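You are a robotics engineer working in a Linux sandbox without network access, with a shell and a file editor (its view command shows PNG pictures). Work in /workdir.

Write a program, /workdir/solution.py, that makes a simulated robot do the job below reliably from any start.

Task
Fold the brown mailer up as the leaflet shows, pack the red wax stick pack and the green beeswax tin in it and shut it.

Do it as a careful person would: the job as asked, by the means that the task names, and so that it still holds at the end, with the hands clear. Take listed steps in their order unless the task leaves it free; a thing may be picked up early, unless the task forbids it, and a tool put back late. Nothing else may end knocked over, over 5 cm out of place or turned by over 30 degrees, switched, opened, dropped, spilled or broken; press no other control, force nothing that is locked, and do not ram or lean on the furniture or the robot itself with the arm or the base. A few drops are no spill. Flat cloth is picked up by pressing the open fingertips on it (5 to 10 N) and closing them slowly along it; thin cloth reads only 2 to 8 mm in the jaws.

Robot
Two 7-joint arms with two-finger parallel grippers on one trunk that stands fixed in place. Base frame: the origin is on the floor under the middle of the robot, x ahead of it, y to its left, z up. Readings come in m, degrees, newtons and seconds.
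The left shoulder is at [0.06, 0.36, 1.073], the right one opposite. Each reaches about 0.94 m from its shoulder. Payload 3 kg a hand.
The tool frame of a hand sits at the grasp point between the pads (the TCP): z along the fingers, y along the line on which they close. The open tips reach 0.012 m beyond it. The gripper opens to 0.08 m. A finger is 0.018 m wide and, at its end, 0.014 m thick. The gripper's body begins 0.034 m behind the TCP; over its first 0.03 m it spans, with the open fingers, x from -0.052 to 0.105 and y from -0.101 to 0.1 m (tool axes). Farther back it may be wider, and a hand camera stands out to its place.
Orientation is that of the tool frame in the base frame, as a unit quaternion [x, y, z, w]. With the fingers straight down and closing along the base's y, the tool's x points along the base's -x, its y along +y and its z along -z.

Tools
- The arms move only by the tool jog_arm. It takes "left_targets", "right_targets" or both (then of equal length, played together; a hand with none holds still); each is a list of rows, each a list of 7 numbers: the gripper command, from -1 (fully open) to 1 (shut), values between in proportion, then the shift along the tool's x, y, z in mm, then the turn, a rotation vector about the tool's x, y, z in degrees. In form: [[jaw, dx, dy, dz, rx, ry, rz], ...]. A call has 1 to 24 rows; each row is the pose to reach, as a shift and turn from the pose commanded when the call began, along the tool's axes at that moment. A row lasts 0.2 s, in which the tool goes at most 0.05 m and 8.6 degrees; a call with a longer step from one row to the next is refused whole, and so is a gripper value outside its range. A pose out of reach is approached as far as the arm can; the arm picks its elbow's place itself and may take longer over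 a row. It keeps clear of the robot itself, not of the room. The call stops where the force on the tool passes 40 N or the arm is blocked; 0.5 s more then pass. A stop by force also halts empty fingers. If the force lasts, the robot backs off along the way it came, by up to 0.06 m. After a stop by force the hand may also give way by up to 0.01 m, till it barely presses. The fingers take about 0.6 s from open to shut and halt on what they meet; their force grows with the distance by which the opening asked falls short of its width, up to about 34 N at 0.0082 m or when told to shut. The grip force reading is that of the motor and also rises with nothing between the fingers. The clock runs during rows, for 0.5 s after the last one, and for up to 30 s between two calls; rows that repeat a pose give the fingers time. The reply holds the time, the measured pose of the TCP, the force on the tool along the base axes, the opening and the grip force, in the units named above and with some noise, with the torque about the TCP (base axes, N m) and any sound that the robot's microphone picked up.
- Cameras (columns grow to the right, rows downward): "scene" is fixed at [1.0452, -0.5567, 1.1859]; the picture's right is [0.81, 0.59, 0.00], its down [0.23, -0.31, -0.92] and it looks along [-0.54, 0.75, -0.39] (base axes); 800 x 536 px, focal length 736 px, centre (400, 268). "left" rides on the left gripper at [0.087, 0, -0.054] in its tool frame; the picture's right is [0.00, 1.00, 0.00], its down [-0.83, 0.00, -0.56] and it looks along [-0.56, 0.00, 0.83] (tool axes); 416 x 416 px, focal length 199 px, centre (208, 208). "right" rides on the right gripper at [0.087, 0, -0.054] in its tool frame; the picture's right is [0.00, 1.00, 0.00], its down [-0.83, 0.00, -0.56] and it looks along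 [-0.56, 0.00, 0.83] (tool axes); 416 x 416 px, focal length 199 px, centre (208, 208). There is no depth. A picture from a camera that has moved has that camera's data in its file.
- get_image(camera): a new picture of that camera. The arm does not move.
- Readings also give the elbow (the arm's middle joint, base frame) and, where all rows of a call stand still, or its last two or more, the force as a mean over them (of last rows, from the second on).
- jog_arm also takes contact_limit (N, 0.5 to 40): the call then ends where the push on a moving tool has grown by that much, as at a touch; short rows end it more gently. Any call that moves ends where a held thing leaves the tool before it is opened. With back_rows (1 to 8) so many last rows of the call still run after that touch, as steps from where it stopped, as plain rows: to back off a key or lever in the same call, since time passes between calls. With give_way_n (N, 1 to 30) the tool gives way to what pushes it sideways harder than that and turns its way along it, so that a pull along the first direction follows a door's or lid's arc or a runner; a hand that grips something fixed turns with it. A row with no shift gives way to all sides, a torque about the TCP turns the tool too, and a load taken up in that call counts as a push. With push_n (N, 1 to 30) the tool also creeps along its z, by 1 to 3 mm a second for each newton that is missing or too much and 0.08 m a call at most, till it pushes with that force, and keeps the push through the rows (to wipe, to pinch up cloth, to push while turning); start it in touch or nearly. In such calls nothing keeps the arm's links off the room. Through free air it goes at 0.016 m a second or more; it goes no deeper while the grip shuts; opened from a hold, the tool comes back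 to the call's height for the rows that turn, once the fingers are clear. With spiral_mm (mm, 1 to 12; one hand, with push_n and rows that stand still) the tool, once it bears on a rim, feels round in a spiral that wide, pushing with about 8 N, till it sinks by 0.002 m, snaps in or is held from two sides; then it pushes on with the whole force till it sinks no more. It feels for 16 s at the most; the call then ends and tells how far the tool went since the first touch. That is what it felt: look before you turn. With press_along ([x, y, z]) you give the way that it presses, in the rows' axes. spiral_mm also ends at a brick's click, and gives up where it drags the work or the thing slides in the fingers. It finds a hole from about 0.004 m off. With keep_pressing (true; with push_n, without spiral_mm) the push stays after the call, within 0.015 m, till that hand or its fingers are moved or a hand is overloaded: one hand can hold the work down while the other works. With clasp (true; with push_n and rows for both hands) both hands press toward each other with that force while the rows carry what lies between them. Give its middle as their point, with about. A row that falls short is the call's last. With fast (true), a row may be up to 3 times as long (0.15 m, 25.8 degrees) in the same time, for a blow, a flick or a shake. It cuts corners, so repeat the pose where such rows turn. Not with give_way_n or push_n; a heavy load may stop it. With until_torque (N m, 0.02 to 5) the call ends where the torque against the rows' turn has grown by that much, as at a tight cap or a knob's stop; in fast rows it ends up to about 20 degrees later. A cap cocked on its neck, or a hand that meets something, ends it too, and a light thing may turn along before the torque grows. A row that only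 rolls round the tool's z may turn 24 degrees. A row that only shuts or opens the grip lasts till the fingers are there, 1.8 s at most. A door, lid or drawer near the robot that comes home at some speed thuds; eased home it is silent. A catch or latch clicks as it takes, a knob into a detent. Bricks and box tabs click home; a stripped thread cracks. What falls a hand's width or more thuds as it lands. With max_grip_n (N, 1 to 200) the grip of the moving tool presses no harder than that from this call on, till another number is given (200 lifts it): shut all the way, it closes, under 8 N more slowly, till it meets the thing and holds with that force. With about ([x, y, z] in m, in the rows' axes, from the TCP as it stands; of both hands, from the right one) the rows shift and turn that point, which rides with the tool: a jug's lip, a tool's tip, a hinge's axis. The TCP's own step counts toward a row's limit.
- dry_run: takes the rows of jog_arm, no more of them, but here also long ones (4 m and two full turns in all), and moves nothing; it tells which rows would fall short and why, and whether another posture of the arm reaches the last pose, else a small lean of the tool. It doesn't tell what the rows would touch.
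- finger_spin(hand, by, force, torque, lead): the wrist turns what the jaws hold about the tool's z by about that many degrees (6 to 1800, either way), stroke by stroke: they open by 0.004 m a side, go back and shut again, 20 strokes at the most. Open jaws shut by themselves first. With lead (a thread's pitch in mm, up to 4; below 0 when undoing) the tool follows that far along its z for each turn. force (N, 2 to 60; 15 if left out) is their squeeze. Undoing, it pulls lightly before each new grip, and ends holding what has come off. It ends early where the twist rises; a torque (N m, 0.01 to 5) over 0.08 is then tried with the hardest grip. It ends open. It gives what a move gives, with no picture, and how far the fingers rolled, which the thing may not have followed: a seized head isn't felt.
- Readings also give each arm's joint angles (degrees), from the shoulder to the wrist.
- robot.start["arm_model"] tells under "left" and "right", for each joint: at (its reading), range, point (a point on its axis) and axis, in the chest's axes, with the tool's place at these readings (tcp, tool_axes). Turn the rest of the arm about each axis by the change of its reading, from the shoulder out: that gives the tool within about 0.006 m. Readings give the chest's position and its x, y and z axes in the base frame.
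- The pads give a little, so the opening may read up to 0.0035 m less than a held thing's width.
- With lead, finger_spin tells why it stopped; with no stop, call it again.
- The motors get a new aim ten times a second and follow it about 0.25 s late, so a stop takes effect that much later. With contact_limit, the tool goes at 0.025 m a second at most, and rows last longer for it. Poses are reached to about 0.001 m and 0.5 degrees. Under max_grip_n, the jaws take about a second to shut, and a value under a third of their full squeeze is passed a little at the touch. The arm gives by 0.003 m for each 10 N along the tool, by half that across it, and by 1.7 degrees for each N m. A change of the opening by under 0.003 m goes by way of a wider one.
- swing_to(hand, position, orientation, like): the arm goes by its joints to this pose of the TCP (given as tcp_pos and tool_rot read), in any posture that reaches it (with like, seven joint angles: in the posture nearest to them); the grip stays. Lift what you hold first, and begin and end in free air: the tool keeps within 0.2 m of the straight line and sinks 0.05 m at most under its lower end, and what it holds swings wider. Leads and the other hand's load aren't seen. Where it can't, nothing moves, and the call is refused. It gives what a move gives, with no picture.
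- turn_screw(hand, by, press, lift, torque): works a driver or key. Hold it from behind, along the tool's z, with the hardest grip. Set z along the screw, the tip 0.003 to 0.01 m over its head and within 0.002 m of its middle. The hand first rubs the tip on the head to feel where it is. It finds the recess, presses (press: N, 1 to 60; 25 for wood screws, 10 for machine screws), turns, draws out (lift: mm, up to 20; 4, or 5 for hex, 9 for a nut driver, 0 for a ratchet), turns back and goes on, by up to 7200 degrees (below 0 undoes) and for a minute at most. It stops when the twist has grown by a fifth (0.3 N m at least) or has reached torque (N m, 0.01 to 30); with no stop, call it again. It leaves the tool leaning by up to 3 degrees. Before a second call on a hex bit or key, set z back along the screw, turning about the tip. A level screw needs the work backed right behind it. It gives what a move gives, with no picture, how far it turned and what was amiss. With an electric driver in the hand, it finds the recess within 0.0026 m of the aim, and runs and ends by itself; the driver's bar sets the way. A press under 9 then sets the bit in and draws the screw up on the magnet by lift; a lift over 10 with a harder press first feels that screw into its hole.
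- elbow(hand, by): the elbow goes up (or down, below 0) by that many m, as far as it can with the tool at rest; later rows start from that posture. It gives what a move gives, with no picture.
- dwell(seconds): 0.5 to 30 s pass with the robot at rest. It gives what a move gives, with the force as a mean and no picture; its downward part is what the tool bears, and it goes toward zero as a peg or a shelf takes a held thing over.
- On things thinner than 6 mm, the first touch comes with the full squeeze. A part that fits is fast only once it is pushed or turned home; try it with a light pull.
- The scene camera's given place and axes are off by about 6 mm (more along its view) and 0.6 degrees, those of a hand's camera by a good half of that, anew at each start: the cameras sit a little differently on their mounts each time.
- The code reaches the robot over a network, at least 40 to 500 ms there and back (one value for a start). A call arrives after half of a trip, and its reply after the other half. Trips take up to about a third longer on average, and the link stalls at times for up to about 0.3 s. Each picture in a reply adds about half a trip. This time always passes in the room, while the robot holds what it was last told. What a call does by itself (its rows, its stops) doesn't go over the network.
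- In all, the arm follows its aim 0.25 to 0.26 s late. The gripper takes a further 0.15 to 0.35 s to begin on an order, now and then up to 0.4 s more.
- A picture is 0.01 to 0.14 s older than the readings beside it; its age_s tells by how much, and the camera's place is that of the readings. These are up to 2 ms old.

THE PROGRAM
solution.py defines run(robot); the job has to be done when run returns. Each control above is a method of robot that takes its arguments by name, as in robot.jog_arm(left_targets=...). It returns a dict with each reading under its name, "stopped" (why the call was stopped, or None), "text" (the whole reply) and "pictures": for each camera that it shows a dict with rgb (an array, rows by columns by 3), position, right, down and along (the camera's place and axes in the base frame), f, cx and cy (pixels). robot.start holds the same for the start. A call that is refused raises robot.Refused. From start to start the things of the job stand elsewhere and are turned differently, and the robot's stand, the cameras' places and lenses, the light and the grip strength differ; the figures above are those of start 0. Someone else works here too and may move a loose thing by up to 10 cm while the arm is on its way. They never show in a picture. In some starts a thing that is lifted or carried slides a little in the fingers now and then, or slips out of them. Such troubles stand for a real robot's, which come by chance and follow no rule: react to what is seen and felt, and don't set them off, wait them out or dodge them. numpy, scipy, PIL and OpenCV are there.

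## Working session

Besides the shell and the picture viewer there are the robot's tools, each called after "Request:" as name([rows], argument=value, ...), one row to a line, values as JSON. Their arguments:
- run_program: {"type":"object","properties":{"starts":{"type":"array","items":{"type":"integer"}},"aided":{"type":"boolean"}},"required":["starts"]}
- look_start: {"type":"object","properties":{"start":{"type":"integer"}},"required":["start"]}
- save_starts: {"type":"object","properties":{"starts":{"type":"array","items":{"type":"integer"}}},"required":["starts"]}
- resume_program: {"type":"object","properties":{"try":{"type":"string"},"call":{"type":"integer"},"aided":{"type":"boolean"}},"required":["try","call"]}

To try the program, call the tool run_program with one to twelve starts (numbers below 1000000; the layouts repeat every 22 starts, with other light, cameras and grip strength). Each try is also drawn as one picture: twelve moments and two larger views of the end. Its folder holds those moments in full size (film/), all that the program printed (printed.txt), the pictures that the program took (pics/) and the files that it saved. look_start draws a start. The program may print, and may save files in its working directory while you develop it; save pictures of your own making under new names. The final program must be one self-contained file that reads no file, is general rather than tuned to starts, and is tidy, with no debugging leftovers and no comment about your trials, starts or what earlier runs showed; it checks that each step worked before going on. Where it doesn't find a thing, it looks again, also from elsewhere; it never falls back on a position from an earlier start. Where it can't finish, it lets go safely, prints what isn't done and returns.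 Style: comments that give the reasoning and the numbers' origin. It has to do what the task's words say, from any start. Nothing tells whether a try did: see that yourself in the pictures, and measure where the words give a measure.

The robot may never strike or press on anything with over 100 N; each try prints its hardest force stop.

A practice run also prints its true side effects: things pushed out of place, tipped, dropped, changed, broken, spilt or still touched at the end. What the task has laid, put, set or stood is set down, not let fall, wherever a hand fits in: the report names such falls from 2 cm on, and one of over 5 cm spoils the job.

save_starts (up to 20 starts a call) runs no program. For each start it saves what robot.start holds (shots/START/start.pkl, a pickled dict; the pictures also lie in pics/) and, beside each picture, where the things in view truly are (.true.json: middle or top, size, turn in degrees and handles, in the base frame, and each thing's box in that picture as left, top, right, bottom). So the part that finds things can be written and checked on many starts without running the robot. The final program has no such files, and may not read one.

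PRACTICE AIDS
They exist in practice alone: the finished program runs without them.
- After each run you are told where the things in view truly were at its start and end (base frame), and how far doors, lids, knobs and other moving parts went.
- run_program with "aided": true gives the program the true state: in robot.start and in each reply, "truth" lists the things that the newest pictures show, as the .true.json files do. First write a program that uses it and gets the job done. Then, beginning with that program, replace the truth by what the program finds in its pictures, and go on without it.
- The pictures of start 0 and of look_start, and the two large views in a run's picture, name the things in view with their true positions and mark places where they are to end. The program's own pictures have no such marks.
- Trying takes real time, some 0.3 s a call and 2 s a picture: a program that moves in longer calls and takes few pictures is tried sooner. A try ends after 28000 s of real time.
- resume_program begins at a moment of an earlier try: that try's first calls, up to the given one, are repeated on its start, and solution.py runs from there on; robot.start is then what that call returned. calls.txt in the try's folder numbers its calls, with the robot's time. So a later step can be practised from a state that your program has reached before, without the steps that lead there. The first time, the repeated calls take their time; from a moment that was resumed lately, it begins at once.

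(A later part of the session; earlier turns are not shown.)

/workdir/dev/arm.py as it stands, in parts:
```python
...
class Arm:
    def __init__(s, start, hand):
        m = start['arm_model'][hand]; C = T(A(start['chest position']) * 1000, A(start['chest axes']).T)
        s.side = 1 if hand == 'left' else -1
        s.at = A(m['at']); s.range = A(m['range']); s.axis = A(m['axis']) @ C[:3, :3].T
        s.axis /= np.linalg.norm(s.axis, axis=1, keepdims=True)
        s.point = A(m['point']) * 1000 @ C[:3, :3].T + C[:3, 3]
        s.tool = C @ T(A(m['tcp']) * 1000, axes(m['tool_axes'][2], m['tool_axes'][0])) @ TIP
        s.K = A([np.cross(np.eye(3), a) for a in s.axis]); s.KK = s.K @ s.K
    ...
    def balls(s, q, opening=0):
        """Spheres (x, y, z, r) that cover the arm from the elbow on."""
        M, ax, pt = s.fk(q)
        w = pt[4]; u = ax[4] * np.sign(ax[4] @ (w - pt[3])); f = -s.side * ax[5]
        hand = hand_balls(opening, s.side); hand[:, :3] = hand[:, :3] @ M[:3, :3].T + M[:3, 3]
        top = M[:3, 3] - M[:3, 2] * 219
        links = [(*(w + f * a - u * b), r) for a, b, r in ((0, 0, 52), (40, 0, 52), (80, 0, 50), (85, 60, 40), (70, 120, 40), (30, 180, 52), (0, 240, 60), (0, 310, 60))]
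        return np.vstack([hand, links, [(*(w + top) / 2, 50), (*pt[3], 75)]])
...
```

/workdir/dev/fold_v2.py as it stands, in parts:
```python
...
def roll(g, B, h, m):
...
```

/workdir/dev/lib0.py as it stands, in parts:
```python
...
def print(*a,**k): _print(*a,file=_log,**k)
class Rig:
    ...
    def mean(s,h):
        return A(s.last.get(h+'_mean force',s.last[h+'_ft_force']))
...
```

View /workdir/pics/v.png

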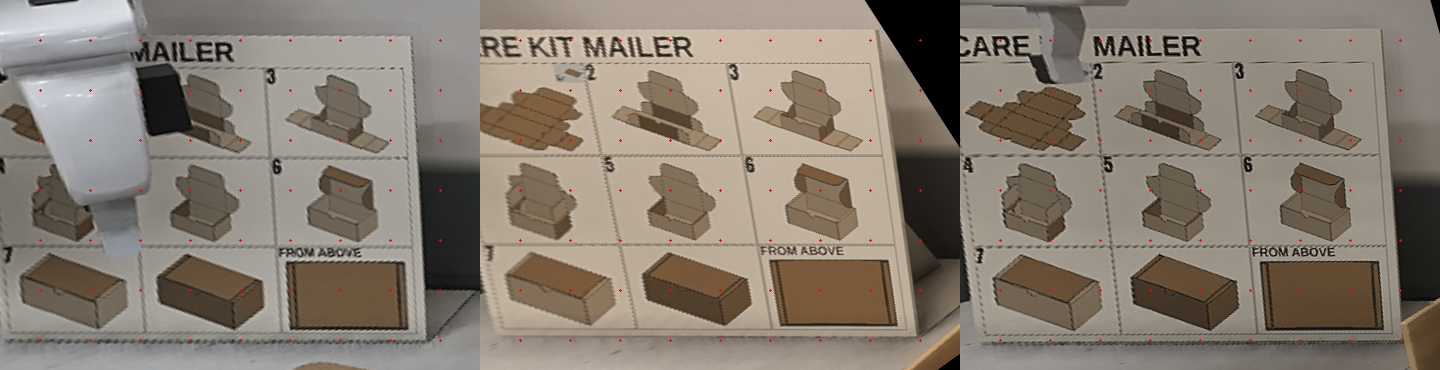

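```bash
mkdir -p /workdir/src && cd /workdir/src && cat > a_geometry.py <<'E'
"""Folds the brown mailer, packs the wax sticks and the beeswax in it and shuts it.

Lengths are in mm, angles in degrees, forces in N. A hand's pose is that of the middle of its
fingertips' end. The mailer's frame B lies on the table under the middle of its base, with X to the
right and Y toward the lid; m = -1 stands for its left side and m = +1 for its right.

The card springs back by about 40 % of a bend, so every crease is bent well past the angle at which
it is to rest. The blank slides at under 1 N, so one hand holds it down while the other folds.
"""
import itertools
import re

import cv2
import numpy as np
from scipy.ndimage import map_coordinates
from scipy.spatial.transform import Rotation

A = np.array
HANDS = ('left', 'right')
TABLE = 740.0  # height of the table top in the base frame
CARD = 3.0     # thickness of the card; its creases turn about its middle


class Stop(Exception):
    """The job can't go on."""


# ---------------------------------------------------------------------------------------------
# Geometry
# ---------------------------------------------------------------------------------------------

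def sd(a):
    return np.sin(np.radians(a))


def cd(a):
    return np.cos(np.radians(a))


def wrap(a, period=360):
    return (a + period / 2) % period - period / 2


def other(hand):
    return HANDS[hand == 'left']


def T(p=(0, 0, 0), R=None):
    M = np.eye(4)
    M[:3, 3] = p
    if R is not None:
        M[:3, :3] = R
    return M


def rot_x(a):
    return A([[1, 0, 0], [0, cd(a), -sd(a)], [0, sd(a), cd(a)]])


def rot_z(a):
    return A([[cd(a), -sd(a), 0], [sd(a), cd(a), 0], [0, 0, 1]])


def axes(z, x):
    """The rotation with this z axis whose x axis is nearest to x."""
    z = A(z, float) / np.linalg.norm(z)
    x = A(x, float) - z * (z @ x)
    x /= np.linalg.norm(x)
    return np.column_stack([x, np.cross(z, x), z])


def inv(M):
    return T(-M[:3, :3].T @ M[:3, 3], M[:3, :3].T)


def apply(M, points):
    return np.asarray(points) @ M[:3, :3].T + M[:3, 3]


def on_table(x, y, yaw):
    return T((x, y, TABLE), rot_z(yaw))


def yaw_of(M):
    return np.degrees(np.arctan2(M[1, 0], M[0, 0]))


def up(M, z):
    return T((0, 0, z)) @ M


def lerp(a, b, t):
    turn = Rotation.from_matrix(a[:3, :3].T @ b[:3, :3]).as_rotvec()
    return T(a[:3, 3] * (1 - t) + b[:3, 3] * t, a[:3, :3] @ Rotation.from_rotvec(t * turn).as_matrix())


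def gap(a, b):
    """Distance and angle between two poses."""
    cos = np.clip((np.sum(a[:3, :3] * b[:3, :3]) - 1) / 2, -1, 1)
    return np.linalg.norm(a[:3, 3] - b[:3, 3]), np.degrees(np.arccos(cos))


def grid(xs, ys, z=0.0):
    X, Y = np.meshgrid(xs, ys, indexing='ij')
    return np.stack([X, Y, np.full(X.shape, float(z))], -1)


def clearance(a, b):
    """Least gap between two sets of spheres (rows x, y, z, radius)."""
    return (np.linalg.norm(a[..., None, :3] - b[..., None, :, :3], axis=-1) - a[..., None, 3] - b[..., None, :, 3]).min()


def block_gap(F, half, balls):
    """Least gap between spheres and the block with half sizes `half` about the frame F."""
    p = np.abs((balls[..., :3] - F[:3, 3]) @ F[:3, :3]) - half
    return (np.linalg.norm(np.maximum(p, 0), axis=-1) + np.minimum(p.max(-1), 0) - balls[..., 3]).min()
E
cat > b_shapes.py <<'E'
from a_geometry import *  #DEV


# ---------------------------------------------------------------------------------------------
# Shapes of the things, as measured in pictures of them
# ---------------------------------------------------------------------------------------------

def rectangle(half_width, length, far_half_width=None):
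    far = far_half_width or half_width
    return [(-half_width, 0), (half_width, 0), (far, length), (-far, length)]


EAR = [(3.5, 0), (59, 0), (59, 22), (43.5, 47), (3.5, 47)]  # (along its crease, out from it)
WING = [(3, 0), (93, 0), (78, 38), (63, 51), (53, 51), (32, 43), (10, 28)]
TUCK = [(-71.5, 0), (71.5, 0), (71.5, 32), (65, 47.5), (49.5, 54), (-49.5, 54), (-65, 47.5), (-71.5, 32)]


class Thing:
    """A thing made of convex slabs, placed by the numbers in `state` (missing ones are 0)."""

    def __init__(self, name, x=0.0, y=0.0, yaw=0.0):
        self.name = name
        self.state = dict(x=x, y=y, yaw=yaw)

    def __getitem__(self, key):
        return self.state.get(key, 0.0)

    @property
    def pose(self):
        return on_table(self['x'], self['y'], self['yaw'])

    def put_at(self, M):
        self.state.update(x=M[0, 3], y=M[1, 3], yaw=yaw_of(M))

    def blocks(self):
        """A block (frame, half sizes) round each slab."""
        out = []
        for F, outline, thickness in self.slabs().values():
            lo, hi = np.min(outline, 0), np.max(outline, 0)
            out.append((F @ T((*(lo + hi) / 2, 0)), A([*(hi - lo) / 2, thickness / 2])))
        return out


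class Mailer(Thing):
    colour = 'brown'

    def slabs(self):
        """Each panel's frame lies on its crease, y across the panel and z toward its inner face."""
        out = {}

        def panel(name, parent, at, direction, outline):
            F = parent @ T((*at, 0), rot_z(direction) @ rot_x(self[name]))
            out[name] = F, outline, CARD
            return F

        # `tilt` raises the base about the back crease, as when the blank rests on its back wall.
        base = self.pose @ T((0, 51.5, CARD / 2), rot_x(-self['tilt'])) @ T((0, -51.5, 0))
        out['base'] = base @ T((0, -51.5, 0)), rectangle(88.3, 103), CARD
        front = panel('front', base, (0, -51.5), 180, rectangle(85, 60))
        back = panel('back', base @ T((0, 51.5, 0), rot_x(self['tilt'])), (0, 0), 0, rectangle(85, 60.8))
        lid = panel('lid', back, (0, 60.8), 0, rectangle(77, 99.7))
        panel('tuck', lid, (0, 99.7), 0, TUCK)
        for m in (-1, 1):
            for end, wall in ((-1, front), (1, back)):
                s = m * end
                panel(('ear', m, end), wall, (85 * s, 0), -90 * s, [(-s * a, b) for a, b in EAR])
            panel(('wing', m), lid, (77 * m, 0), -90 * m, [(-m * a, b) for a, b in WING])
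            outer = panel(('outer', m), base, (88.3 * m, 0), -90 * m, rectangle(53, 61.1))
            top = panel(('top', m), outer, (0, 61.1), 0, rectangle(50, 6.7))
            panel(('inner', m), top, (0, 6.7), 0, rectangle(48, 58, 45.5))
        return out


class Good(Thing):
    """A flat item; `z` is the height of its underside over the table."""

    def __init__(self, name, colour, outline, height, width):
        super().__init__(name)
        self.colour, self.outline, self.height, self.width = colour, outline, height, width

    def slabs(self):
        return {'body': (up(self.pose, self['z'] + self.height / 2), self.outline, self.height)}


def make_goods():
    circle = [(27.2 * cd(a), 27.2 * sd(a)) for a in range(0, 360, 20)]
    return (Good('the wax stick pack', 'red', [(-45, -22), (45, -22), (45, 22), (-45, 22)], 17, 44),
            Good('the beeswax tin', 'green', circle, 18, 54))
E
cat > c_sight.py <<'E'
from b_shapes import *  #DEV


# ---------------------------------------------------------------------------------------------
# Sight
# ---------------------------------------------------------------------------------------------

class Camera:
    """What is learnt about a camera: its colour cast and how it really sits on its mount."""

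    def __init__(self, name):
        self.name = name
        self.grey = None
        self.error = np.zeros(6)  # shift (mm) and turn (degrees) in the camera's own axes
        # The spread of that error, from the robot's description.
        self.spread = A([5, 5, 8, .5, .5, .5]) * (1 if name == 'scene' else .6)


class View:
    """One picture, with the spheres of the robot that may stand in its way."""

    def __init__(self, camera, picture, balls):
        self.camera, self.balls = camera, balls
        self.given = T(A(picture['position']) * 1000, A([picture[k] for k in ('right', 'down', 'along')]).T)
        self.f, self.centre = picture['f'], A([picture['cx'], picture['cy']]) - .5
        rgb = cv2.GaussianBlur(np.asarray(picture['rgb'], np.float32), (0, 0), .7)
        self.size = rgb.shape[:2]
        if camera.grey is None:
            # In front of the robot, what is brightest in blue is the grey table.
            uv, seen = self.project(grid(np.arange(350, 750, 8), np.arange(-250, 250, 8), TABLE).reshape(-1, 3))
            px = rgb[tuple(np.round(uv[seen]).astype(int).T[::-1])]
            px = px[px[:, 2] >= np.percentile(px[:, 2], 70)]
            camera.grey = np.median(px / px.mean(1, keepdims=True), 0)
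        r, g, b = np.moveaxis(rgb / camera.grey, 2, 0)
        warm, red = (r - b) / (r + b + 8), (r - g) / (r + g + 8)
        # Scaled so that the table gives 0 and the thing 1: (warm, red) is about (.21, .085) for the
        # card, (.4, .3) for the pack and (0, -.16) for the tin.
        self.maps = dict(brown=np.clip((warm - 3 * np.maximum(red - .16, 0)) / .21, -.3, 1.4),
                         red=np.clip((red - .45 * np.maximum(warm, 0)) / .13, 0, 1.3),
                         green=np.clip(-red / .15, 0, 1.3),
                         light=np.log(r + g + b + 8), warm=warm)

    def pose(self, error=None):
        e = self.camera.error if error is None else error
        return self.given @ T(e[:3], Rotation.from_rotvec(np.radians(e[3:])).as_matrix())

    def project(self, points, error=None):
        """Pixels (column, row) of the points, and which of them fall inside the picture."""
        p = apply(inv(self.pose(error)), points)
        uv = self.centre + self.f * p[..., :2] / np.maximum(p[..., 2:], 1)
        return uv, (p[..., 2] > 15) & (uv > 1).all(-1) & (uv < A(self.size[::-1]) - 2).all(-1)

    def visible(self, points):
        uv, seen = self.project(points)
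        eye = self.pose()[:3, 3]
        rays = np.asarray(points)[seen] - eye
        reach = np.linalg.norm(rays, axis=1, keepdims=True)
        to = self.balls[:, :3] - eye
        along = (rays / reach) @ to.T
        blocked = (along > 0) & (along < reach) & ((to ** 2).sum(1) - along ** 2 < (self.balls[:, 3] + 4) ** 2)
        seen[seen] = ~blocked.any(1)
        return uv, seen

    def read(self, name, uv):
        return map_coordinates(self.maps[name], [uv[..., 1], uv[..., 0]], order=1, mode='nearest')

    def at(self, name, points):
        """A map's values where the points show; nan where they don't."""
        uv, seen = self.visible(points)
        return np.where(seen, self.read(name, uv), np.nan)


def pooled(values, empty=0.0):
    """Mean over the first axis that passes over nan."""
    count = np.isfinite(values).sum(0)
    return np.where(count, np.nansum(values, 0) / np.maximum(count, 1), empty)


def rim(outline, spacing):
    """Points along a convex outline, and the outward normal at each."""
    a = A(outline, float)
    points, normals = [], []
    for p, q in zip(a, np.roll(a, -1, 0)):
        n = A([q[1] - p[1], p[0] - q[0]]) / np.linalg.norm(q - p)
        count = max(1, round(np.linalg.norm(q - p) / spacing))
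        points += [p + (q - p) * (k + .5) / count for k in range(count)]
        normals += [n * np.sign(n @ (p - a.mean(0)))] * count
    return A(points), A(normals)


def contour(view, slabs, spacing):
    """Where the thing's silhouette should lie in a view.

    Gives for each point on it the number of its slab, its place in that slab's frame, its pixel and
    the outward direction in the picture."""
    eye = view.pose()[:3, 3]
    mask = np.zeros(view.size, np.uint8)
    found = []
    for i, (F, outline, thickness) in enumerate(slabs):
        p, n = rim(outline, spacing)
        e = apply(inv(F), eye)
        ends = np.vstack([p, outline])
        hull = apply(F, [(*q, z * thickness / 2) for q in ends for z in (-1, 1)])
        hull = hull[apply(inv(view.pose()), hull)[:, 2] > 15]
        if len(hull) > 2:
            px = np.clip(view.project(hull)[0], -4000, 4000)
            cv2.fillConvexPoly(mask, cv2.convexHull(np.round(px * 4).astype(np.int32)), 1, shift=2)
        for z in (-1, 1):
            # An edge bounds a slab's image where just one of the two faces that meet in it shows.
            edge = (((e[:2] - p) * n).sum(1) > 0) != (z * e[2] > thickness / 2)
            local = np.c_[p[edge], np.full(edge.sum(), z * thickness / 2)]
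            tangent = np.c_[-n[edge, 1], n[edge, 0], np.zeros(edge.sum())]
            found.append((np.full(len(local), i), local, apply(F, local), tangent @ F[:3, :3].T))
    index, local, world, tangent = (np.concatenate(k) for k in zip(*found))
    uv, seen = view.visible(world)
    normal = (view.project(world + tangent)[0] - uv)[:, ::-1] * (1, -1)
    normal /= np.linalg.norm(normal, axis=1, keepdims=True) + 1e-9
    inside = [map_coordinates(mask, (uv + k * normal).T[::-1], order=0, mode='nearest') for k in (-5, -2.5, 2.5, 5)]
    behind, ahead = inside[0] + inside[1], inside[2] + inside[3]
    normal[ahead == 2] *= -1
    keep = seen & (np.abs(behind.astype(int) - ahead) == 2)
    return index[keep], local[keep], uv[keep], normal[keep]


def colour_step(view, colour, uv, normal, reach):
    """How far out along each normal the colour really ends (nan where it doesn't within reach)."""
    t = np.arange(-reach - 4, reach + 4.5, .5)
    profile = view.read(colour, uv[:, None] + t[:, None] * normal[:, None])
    total = np.cumsum(profile, 1)
    inner, outer = (total[:, 7:-9] - total[:, :-16]) / 7, (total[:, 15:-1] - total[:, 8:-8]) / 7
    t = t[8:-8]
    step = np.where(inner > .55, inner - outer, 0)
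    best = np.argmax(step * (1 - .3 * (t / reach) ** 2), 1)
    rows = np.arange(len(uv))
    peak = step[rows, best]
    near = np.maximum(step - .6 * peak[:, None], 0) * (np.abs(t - t[best, None]) < 3)
    return np.where((peak > .4) & (np.abs(t[best]) < reach), near @ t / (near.sum(1) + 1e-9), np.nan)


def fit(thing, views, spread, reaches=(14, 9, 6, 4, 4), calibrate=False):
    """Lay the thing's silhouette on the edges of its colour, by least squares.

    spread: the numbers of its state that are free, with how far off each may be. reaches: how far
    (mm) edges are sought in each round. With calibrate the cameras' errors are found along with it.
    Returns the share of the expected edge points that were found and fit, and their number."""
    keys = list(spread)
    cameras = list({v.camera.name: v.camera for v in views}.values()) if calibrate else []
    sigma = np.concatenate([[spread[k] for k in keys]] + [c.spread for c in cameras])
    first = np.concatenate([[thing[k] for k in keys]] + [np.zeros(6) for _ in cameras])
    for reach in reaches:
        slabs = list(thing.slabs().values())
        frames = [A([F for F, _, _ in slabs])]
        for k in keys:
            thing.state[k] = thing[k] + .1
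            frames.append(A([F for F, _, _ in thing.slabs().values()]))
            thing.state[k] -= .1
        rows, misses, good, expected = [np.diag(1 / sigma)], [], 0, 0
        now = np.concatenate([[thing[k] for k in keys]] + [c.error for c in cameras])
        misses.append((first - now) / sigma)
        for v in views:
            index, local, uv, normal = contour(v, slabs, 8 if len(slabs) > 1 else 4)
            if len(uv) < 6:
                continue
            world = [np.einsum('nij,nj->ni', F[index, :3, :3], local) + F[index, :3, 3] for F in frames]
            scale = v.f / np.median(np.linalg.norm(world[0] - v.pose()[:3, 3], axis=1))  # px per mm
            miss = colour_step(v, thing.colour, uv, normal, max(3, round(reach * scale)))
            moved = [v.project(w)[0] for w in world[1:]]
            for c in cameras:
                moved += [v.project(world[0], c.error + .1 * d)[0] if c is v.camera else uv for d in np.eye(6)]
            # Edges err alike along their length, so each point counts with a generous 2 px and 1 mm.
            ok = np.isfinite(miss)
            weight = 1 / (2 + scale) / np.hypot(1, miss[ok] / (.25 * max(3, reach * scale))) ** 2
            rows.append(np.stack([((q - uv) * normal).sum(1) for q in moved], 1)[ok] / .1 * weight[:, None])
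            misses.append(miss[ok] * weight)
            good += (np.abs(miss[ok]) < 1 + scale).sum()
            expected += len(uv)
        now += np.linalg.lstsq(np.vstack(rows), np.concatenate(misses), rcond=None)[0]
        thing.state.update(zip(keys, now))
        for c, error in zip(cameras, now[len(keys):].reshape(-1, 6)):
            c.error = error
    return good / max(expected, 1), good


def search(thing, views, height, yaws, cell):
    """Slide and turn the thing's plan over a map of its colour at that height over the table."""
    xs, ys = np.arange(50, 1100, cell), np.arange(-750, 700, cell)
    seen = A([v.at(thing.colour, grid(xs, ys, TABLE + height)) for v in views])
    colour = pooled(np.minimum(seen, 1) - .4).astype(np.float32)
    best = -np.inf, None
    for yaw in yaws:
        thing.put_at(on_table(0, 0, yaw))
        corners = [apply(F, np.c_[outline, np.zeros(len(outline))])[:, 1::-1] for F, outline, _ in thing.slabs().values()]
        half = int(np.abs(np.vstack(corners)).max() / cell) + 5
        plan = np.zeros((2 * half + 1,) * 2, np.uint8)
        for c in corners:
            cv2.fillConvexPoly(plan, np.round((c / cell + half) * 8).astype(np.int32), 1, shift=3)
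        pattern = 2. * plan - cv2.dilate(plan, np.ones((9, 9)))  # +1 on the thing, -1 in a band round it
        match = cv2.filter2D(colour, -1, pattern.astype(np.float32), borderType=cv2.BORDER_CONSTANT) / plan.sum()
        i, j = np.unravel_index(match.argmax(), match.shape)
        if match[i, j] > best[0]:
            best = match[i, j], on_table(xs[i], ys[j], yaw)
    thing.put_at(best[1])
    return best[0]
E
cat > ../dev/tv.py <<'E'
import sys,pickle,json,time; sys.path.insert(0,'/workdir/src')
from c_sight import *
import arm as oldarm
np.set_printoptions(precision=1,suppress=True,linewidth=180)
def load(i):
    st=pickle.load(open(f'/workdir/shots/{i}/start.pkl','rb')); th={}
    for c in ['scene','left','right']:
        for t in json.load(open(f'/workdir/shots/{i}/pics/000_{c}.true.json'))['things']: th[t['name']]=t
    b={h:oldarm.Arm(st,h).balls(A(st[h+'_joint angles']),80) for h in HANDS}
    views=[View(Camera(c),p,np.vstack([np.delete(b[h],[21,22],0) if h==c else b[h] for h in HANDS])) for c,p in st['pictures'].items()]
    return st,th,views
def tp(t): return A([t['centre'][0]*1000,t['centre'][1]*1000,t['yaw']])
def st3(m): return A([m['x'],m['y'],m['yaw']])
def overlay(v,pic,things):
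    im=np.ascontiguousarray(pic['rgb'][...,::-1])
    for m in things:
        _,_,uv,n=contour(v,list(m.slabs().values()),8); miss=colour_step(v,m.colour,uv,n,4)
        for p,e in zip(uv,miss): cv2.circle(im,tuple(np.round(p*8).astype(int)),8,(0,255,0) if abs(e)<1.5 else (0,0,255),-1,shift=3)
    return im
if __name__=='__main__':
  for i in range(22):
    st,th,views=load(i); m=Mailer('m'); t=time.time()
    s=search(m,views,3,range(-180,180,5),6); e0=st3(m)-tp(th['brown mailer'])
    fit(m,views,dict(x=30,y=30,yaw=10),(20,12)); q=fit(m,views,dict(x=30,y=30,yaw=10),calibrate=True); e=st3(m)-tp(th['brown mailer']); o=f'{i:2d} {s:.2f} {e0} {q[0]:.2f} {q[1]} {e}'
    for g,n in zip(make_goods(),('red wax stick pack','green beeswax tin')):
        s=search(g,views,g.height-3,range(0,180,10) if g.colour=='red' else [0],3); q=fit(g,views,dict(x=20,y=20,**({'yaw':15} if g.colour=='red' else {})),(8,6,4,4)); e=st3(g)-tp(th[n]); e[2]=wrap(e[2],180)*(g.colour=='red'); o+=f' | {s:.2f} {q[0]:.2f} {q[1]} {e}'
    print(o,f'{time.time()-t:.1f}s')
E
cd ../dev; export OMP_NUM_THREADS=1 OPENBLAS_NUM_THREADS=1; python3 tv.py
```

```text
 0 0.64 [-8.  1.  0.] 0.81 387 [-2.6 -1.2 -0.3] | 0.52 0.89 118 [-1.6 -0.6 -0.3] | 0.58 0.61 30 [-5.  -1.4  0. ] 3.1s
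 1 0.64 [-7.  1.  1.] 0.85 389 [-1.6 -0.8  0.3] | 0.51 1.00 132 [-1.9 -0.5  0.1] | 0.60 0.36 39 [-4.3  2.3 -0. ] 3.0s
 2 0.65 [2. 0. 1.] 0.92 345 [-1.9  0.6 -0.1] | 0.45 0.79 104 [ 1.5  0.9 -0.1] | 0.73 0.11 4 [  6.4 -24.6  -0. ] 2.9s
 3 0.48 [ 7.  9. -2.] 0.66 297 [ 2.1  5.1 -0.6] | 0.42 0.50 60 [ 2.   4.5 -3.6] | 0.65 0.50 18 [2.1 2.6 0. ] 3.0s
 4 0.59 [-1.  4. -1.] 0.86 347 [ 1.4 -2.  -0. ] | 0.43 0.19 25 [ 31.8 -12.8  88. ] | 0.66 0.49 35 [ 0.6 -1.6 -0. ] 2.9s
 5 0.60 [-9.  4. -2.] 0.69 349 [-4.8 -2.9 -0.2] | 0.52 0.68 111 [-4.1 -2.3  0.9] | 0.58 0.44 25 [-6.9  3.3  0. ] 3.1s
 6 0.67 [-7.  5. -1.] 0.93 449 [-2.8  1.  -0.4] | 0.58 0.23 26 [  7.3 -12.3  33.9] | 0.63 0.51 42 [-5.2  3.   0. ] 2.9s
 7 0.61 [-13.   7.   0.] 0.52 212 [-12.7   9.7   0.6] | 0.61 0.09 6 [-10.  -18.7   3.3] | 0.66 0.14 5 [ -9.4 -13.   -0. ] 3.0s
 8 0.57 [ 3.  0. -1.] 0.79 345 [ 2.1 -1.9 -0.5] | 0.56 0.73 97 [ 2.5 -0.4 -1. ] | 0.64 0.11 4 [-26.5   6.5  -0. ] 3.0s
 9 0.42 [-1. 11.  0.] 0.65 297 [1.7 1.1 0.3] | 0.43 0.63 83 [ 2.5  2.6 -3.4] | 0.54 0.49 35 [3.  3.7 0. ] 3.2s
10 0.64 [-4.  3.  0.] 0.81 388 [-0.3 -1.3 -0.2] | 0.55 0.88 116 [-0.1 -2.1 -0.8] | 0.66 0.43 42 [-1.9 -2.4 -0. ] 3.1s
11 0.61 [  5. -11.   0.] 0.60 222 [  4.1 -10.9  -0.3] | 0.43 0.34 58 [-0.7  6.1 -8.8] | 0.59 0.31 22 [-1.5  3.3  0. ] 3.1s
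12 0.40 [-7. 10.  0.] 0.34 161 [-3.9  0.1 -0.6] | 0.44 0.36 47 [-1.8  4.3 -8.4] | 0.62 0.14 7 [-14.5  19.6  -0. ] 3.3s
13 0.60 [ 2. 17. -2.] 0.66 227 [0.7 3.5 0.2] | 0.55 0.63 83 [-2.8  1.5  2.4] | 0.61 0.36 19 [-2.5  8.8  0. ] 2.9s
14 0.62 [ 4. -2. -0.] 0.90 429 [-0.3  0.6  0.1] | 0.52 0.99 197 [-0.2  2.3 -0.1] | 0.63 0.52 49 [-2.9  1.3 -0. ] 3.0s
15 0.64 [-8. -2.  1.] 0.92 370 [-1.3 -0.4 -0.1] | 0.55 0.84 111 [0.7 1.2 1.2] | 0.70 0.19 7 [-15.  -31.4   0. ] 2.9s
16 0.65 [-2. -3. -2.] 0.94 472 [-1.  -1.1  0.2] | 0.55 0.88 116 [ 0.2 -0.2 -0.1] | 0.47 0.58 33 [-7.3  5.9  0. ] 2.5s
17 0.60 [-10.   5.  -3.] 0.86 411 [ 0.2  0.4 -0.2] | 0.55 0.99 165 [ 0.1 -0.2 -0.7] | 0.64 0.44 46 [-2.5 -0.3  0. ] 3.1s
18 0.63 [-5. -2. -2.] 0.88 441 [-2.7 -0.6  0. ] | 0.51 0.83 117 [-0.7  0.4 -0.1] | 0.54 0.23 22 [-4.3 -2.3 -0. ] 2.8s
19 0.66 [-7. 11. -2.] 0.79 303 [-1.6  6.4 -0.6] | 0.41 0.20 26 [-18.7  -7.1 -75.7] | 0.70 0.22 8 [ 21.  -16.5  -0. ] 3.0s
20 0.40 [-2.  3. -2.] 0.67 332 [-2.4  1.8  0.1] | 0.46 0.18 31 [ 17.7 -11.  -85.6] | 0.64 0.51 37 [-3.8  2.1 -0. ] 2.9s
21 0.63 [-5.  4.  0.] 0.72 239 [-0.8  2.1  0.3] | 0.43 0.59 84 [ 5.7 -3.4  0.8] | 0.64 0.19 7 [-18.2 -39.8  -0. ] 3.0s
```

```bash
cd /workdir; ls; ls dev src; wc -l dev/*.py src/*.py
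```

```text
__pycache__
dev
pics
runs
shots
solution.py
src
start0
dev:
L
M
S
__pycache__
arm.py
card.py
dbg.py
e1.py
exp.py
exp_main.py
fold.py
fold_v2.py
lay.py
lib0.py
mk.sh
model.pkl
plan.py
reach.py
rig.py
t1.py
t2.py
t3.py
t4.py
t5.py
t6.py
tv.py
v1.py
v2.py
v3.py
virt.py
viz.py

src:
a_geometry.py
b_shapes.py
c_sight.py
   82 dev/arm.py
   44 dev/card.py
   45 dev/dbg.py
   25 dev/e1.py
   76 dev/exp.py
   28 dev/exp_main.py
  240 dev/fold.py
  148 dev/fold_v2.py
   19 dev/lay.py
  107 dev/lib0.py
   64 dev/plan.py
   24 dev/reach.py
  157 dev/rig.py
    7 dev/t1.py
   11 dev/t2.py
    8 dev/t3.py
    7 dev/t4.py
   15 dev/t5.py
   30 dev/t6.py
   27 dev/tv.py
    8 dev/v1.py
    9 dev/v2.py
   10 dev/v3.py
   52 dev/virt.py
   15 dev/viz.py
  116 src/a_geometry.py
   88 src/b_shapes.py
  203 src/c_sight.py
 1665 total
```

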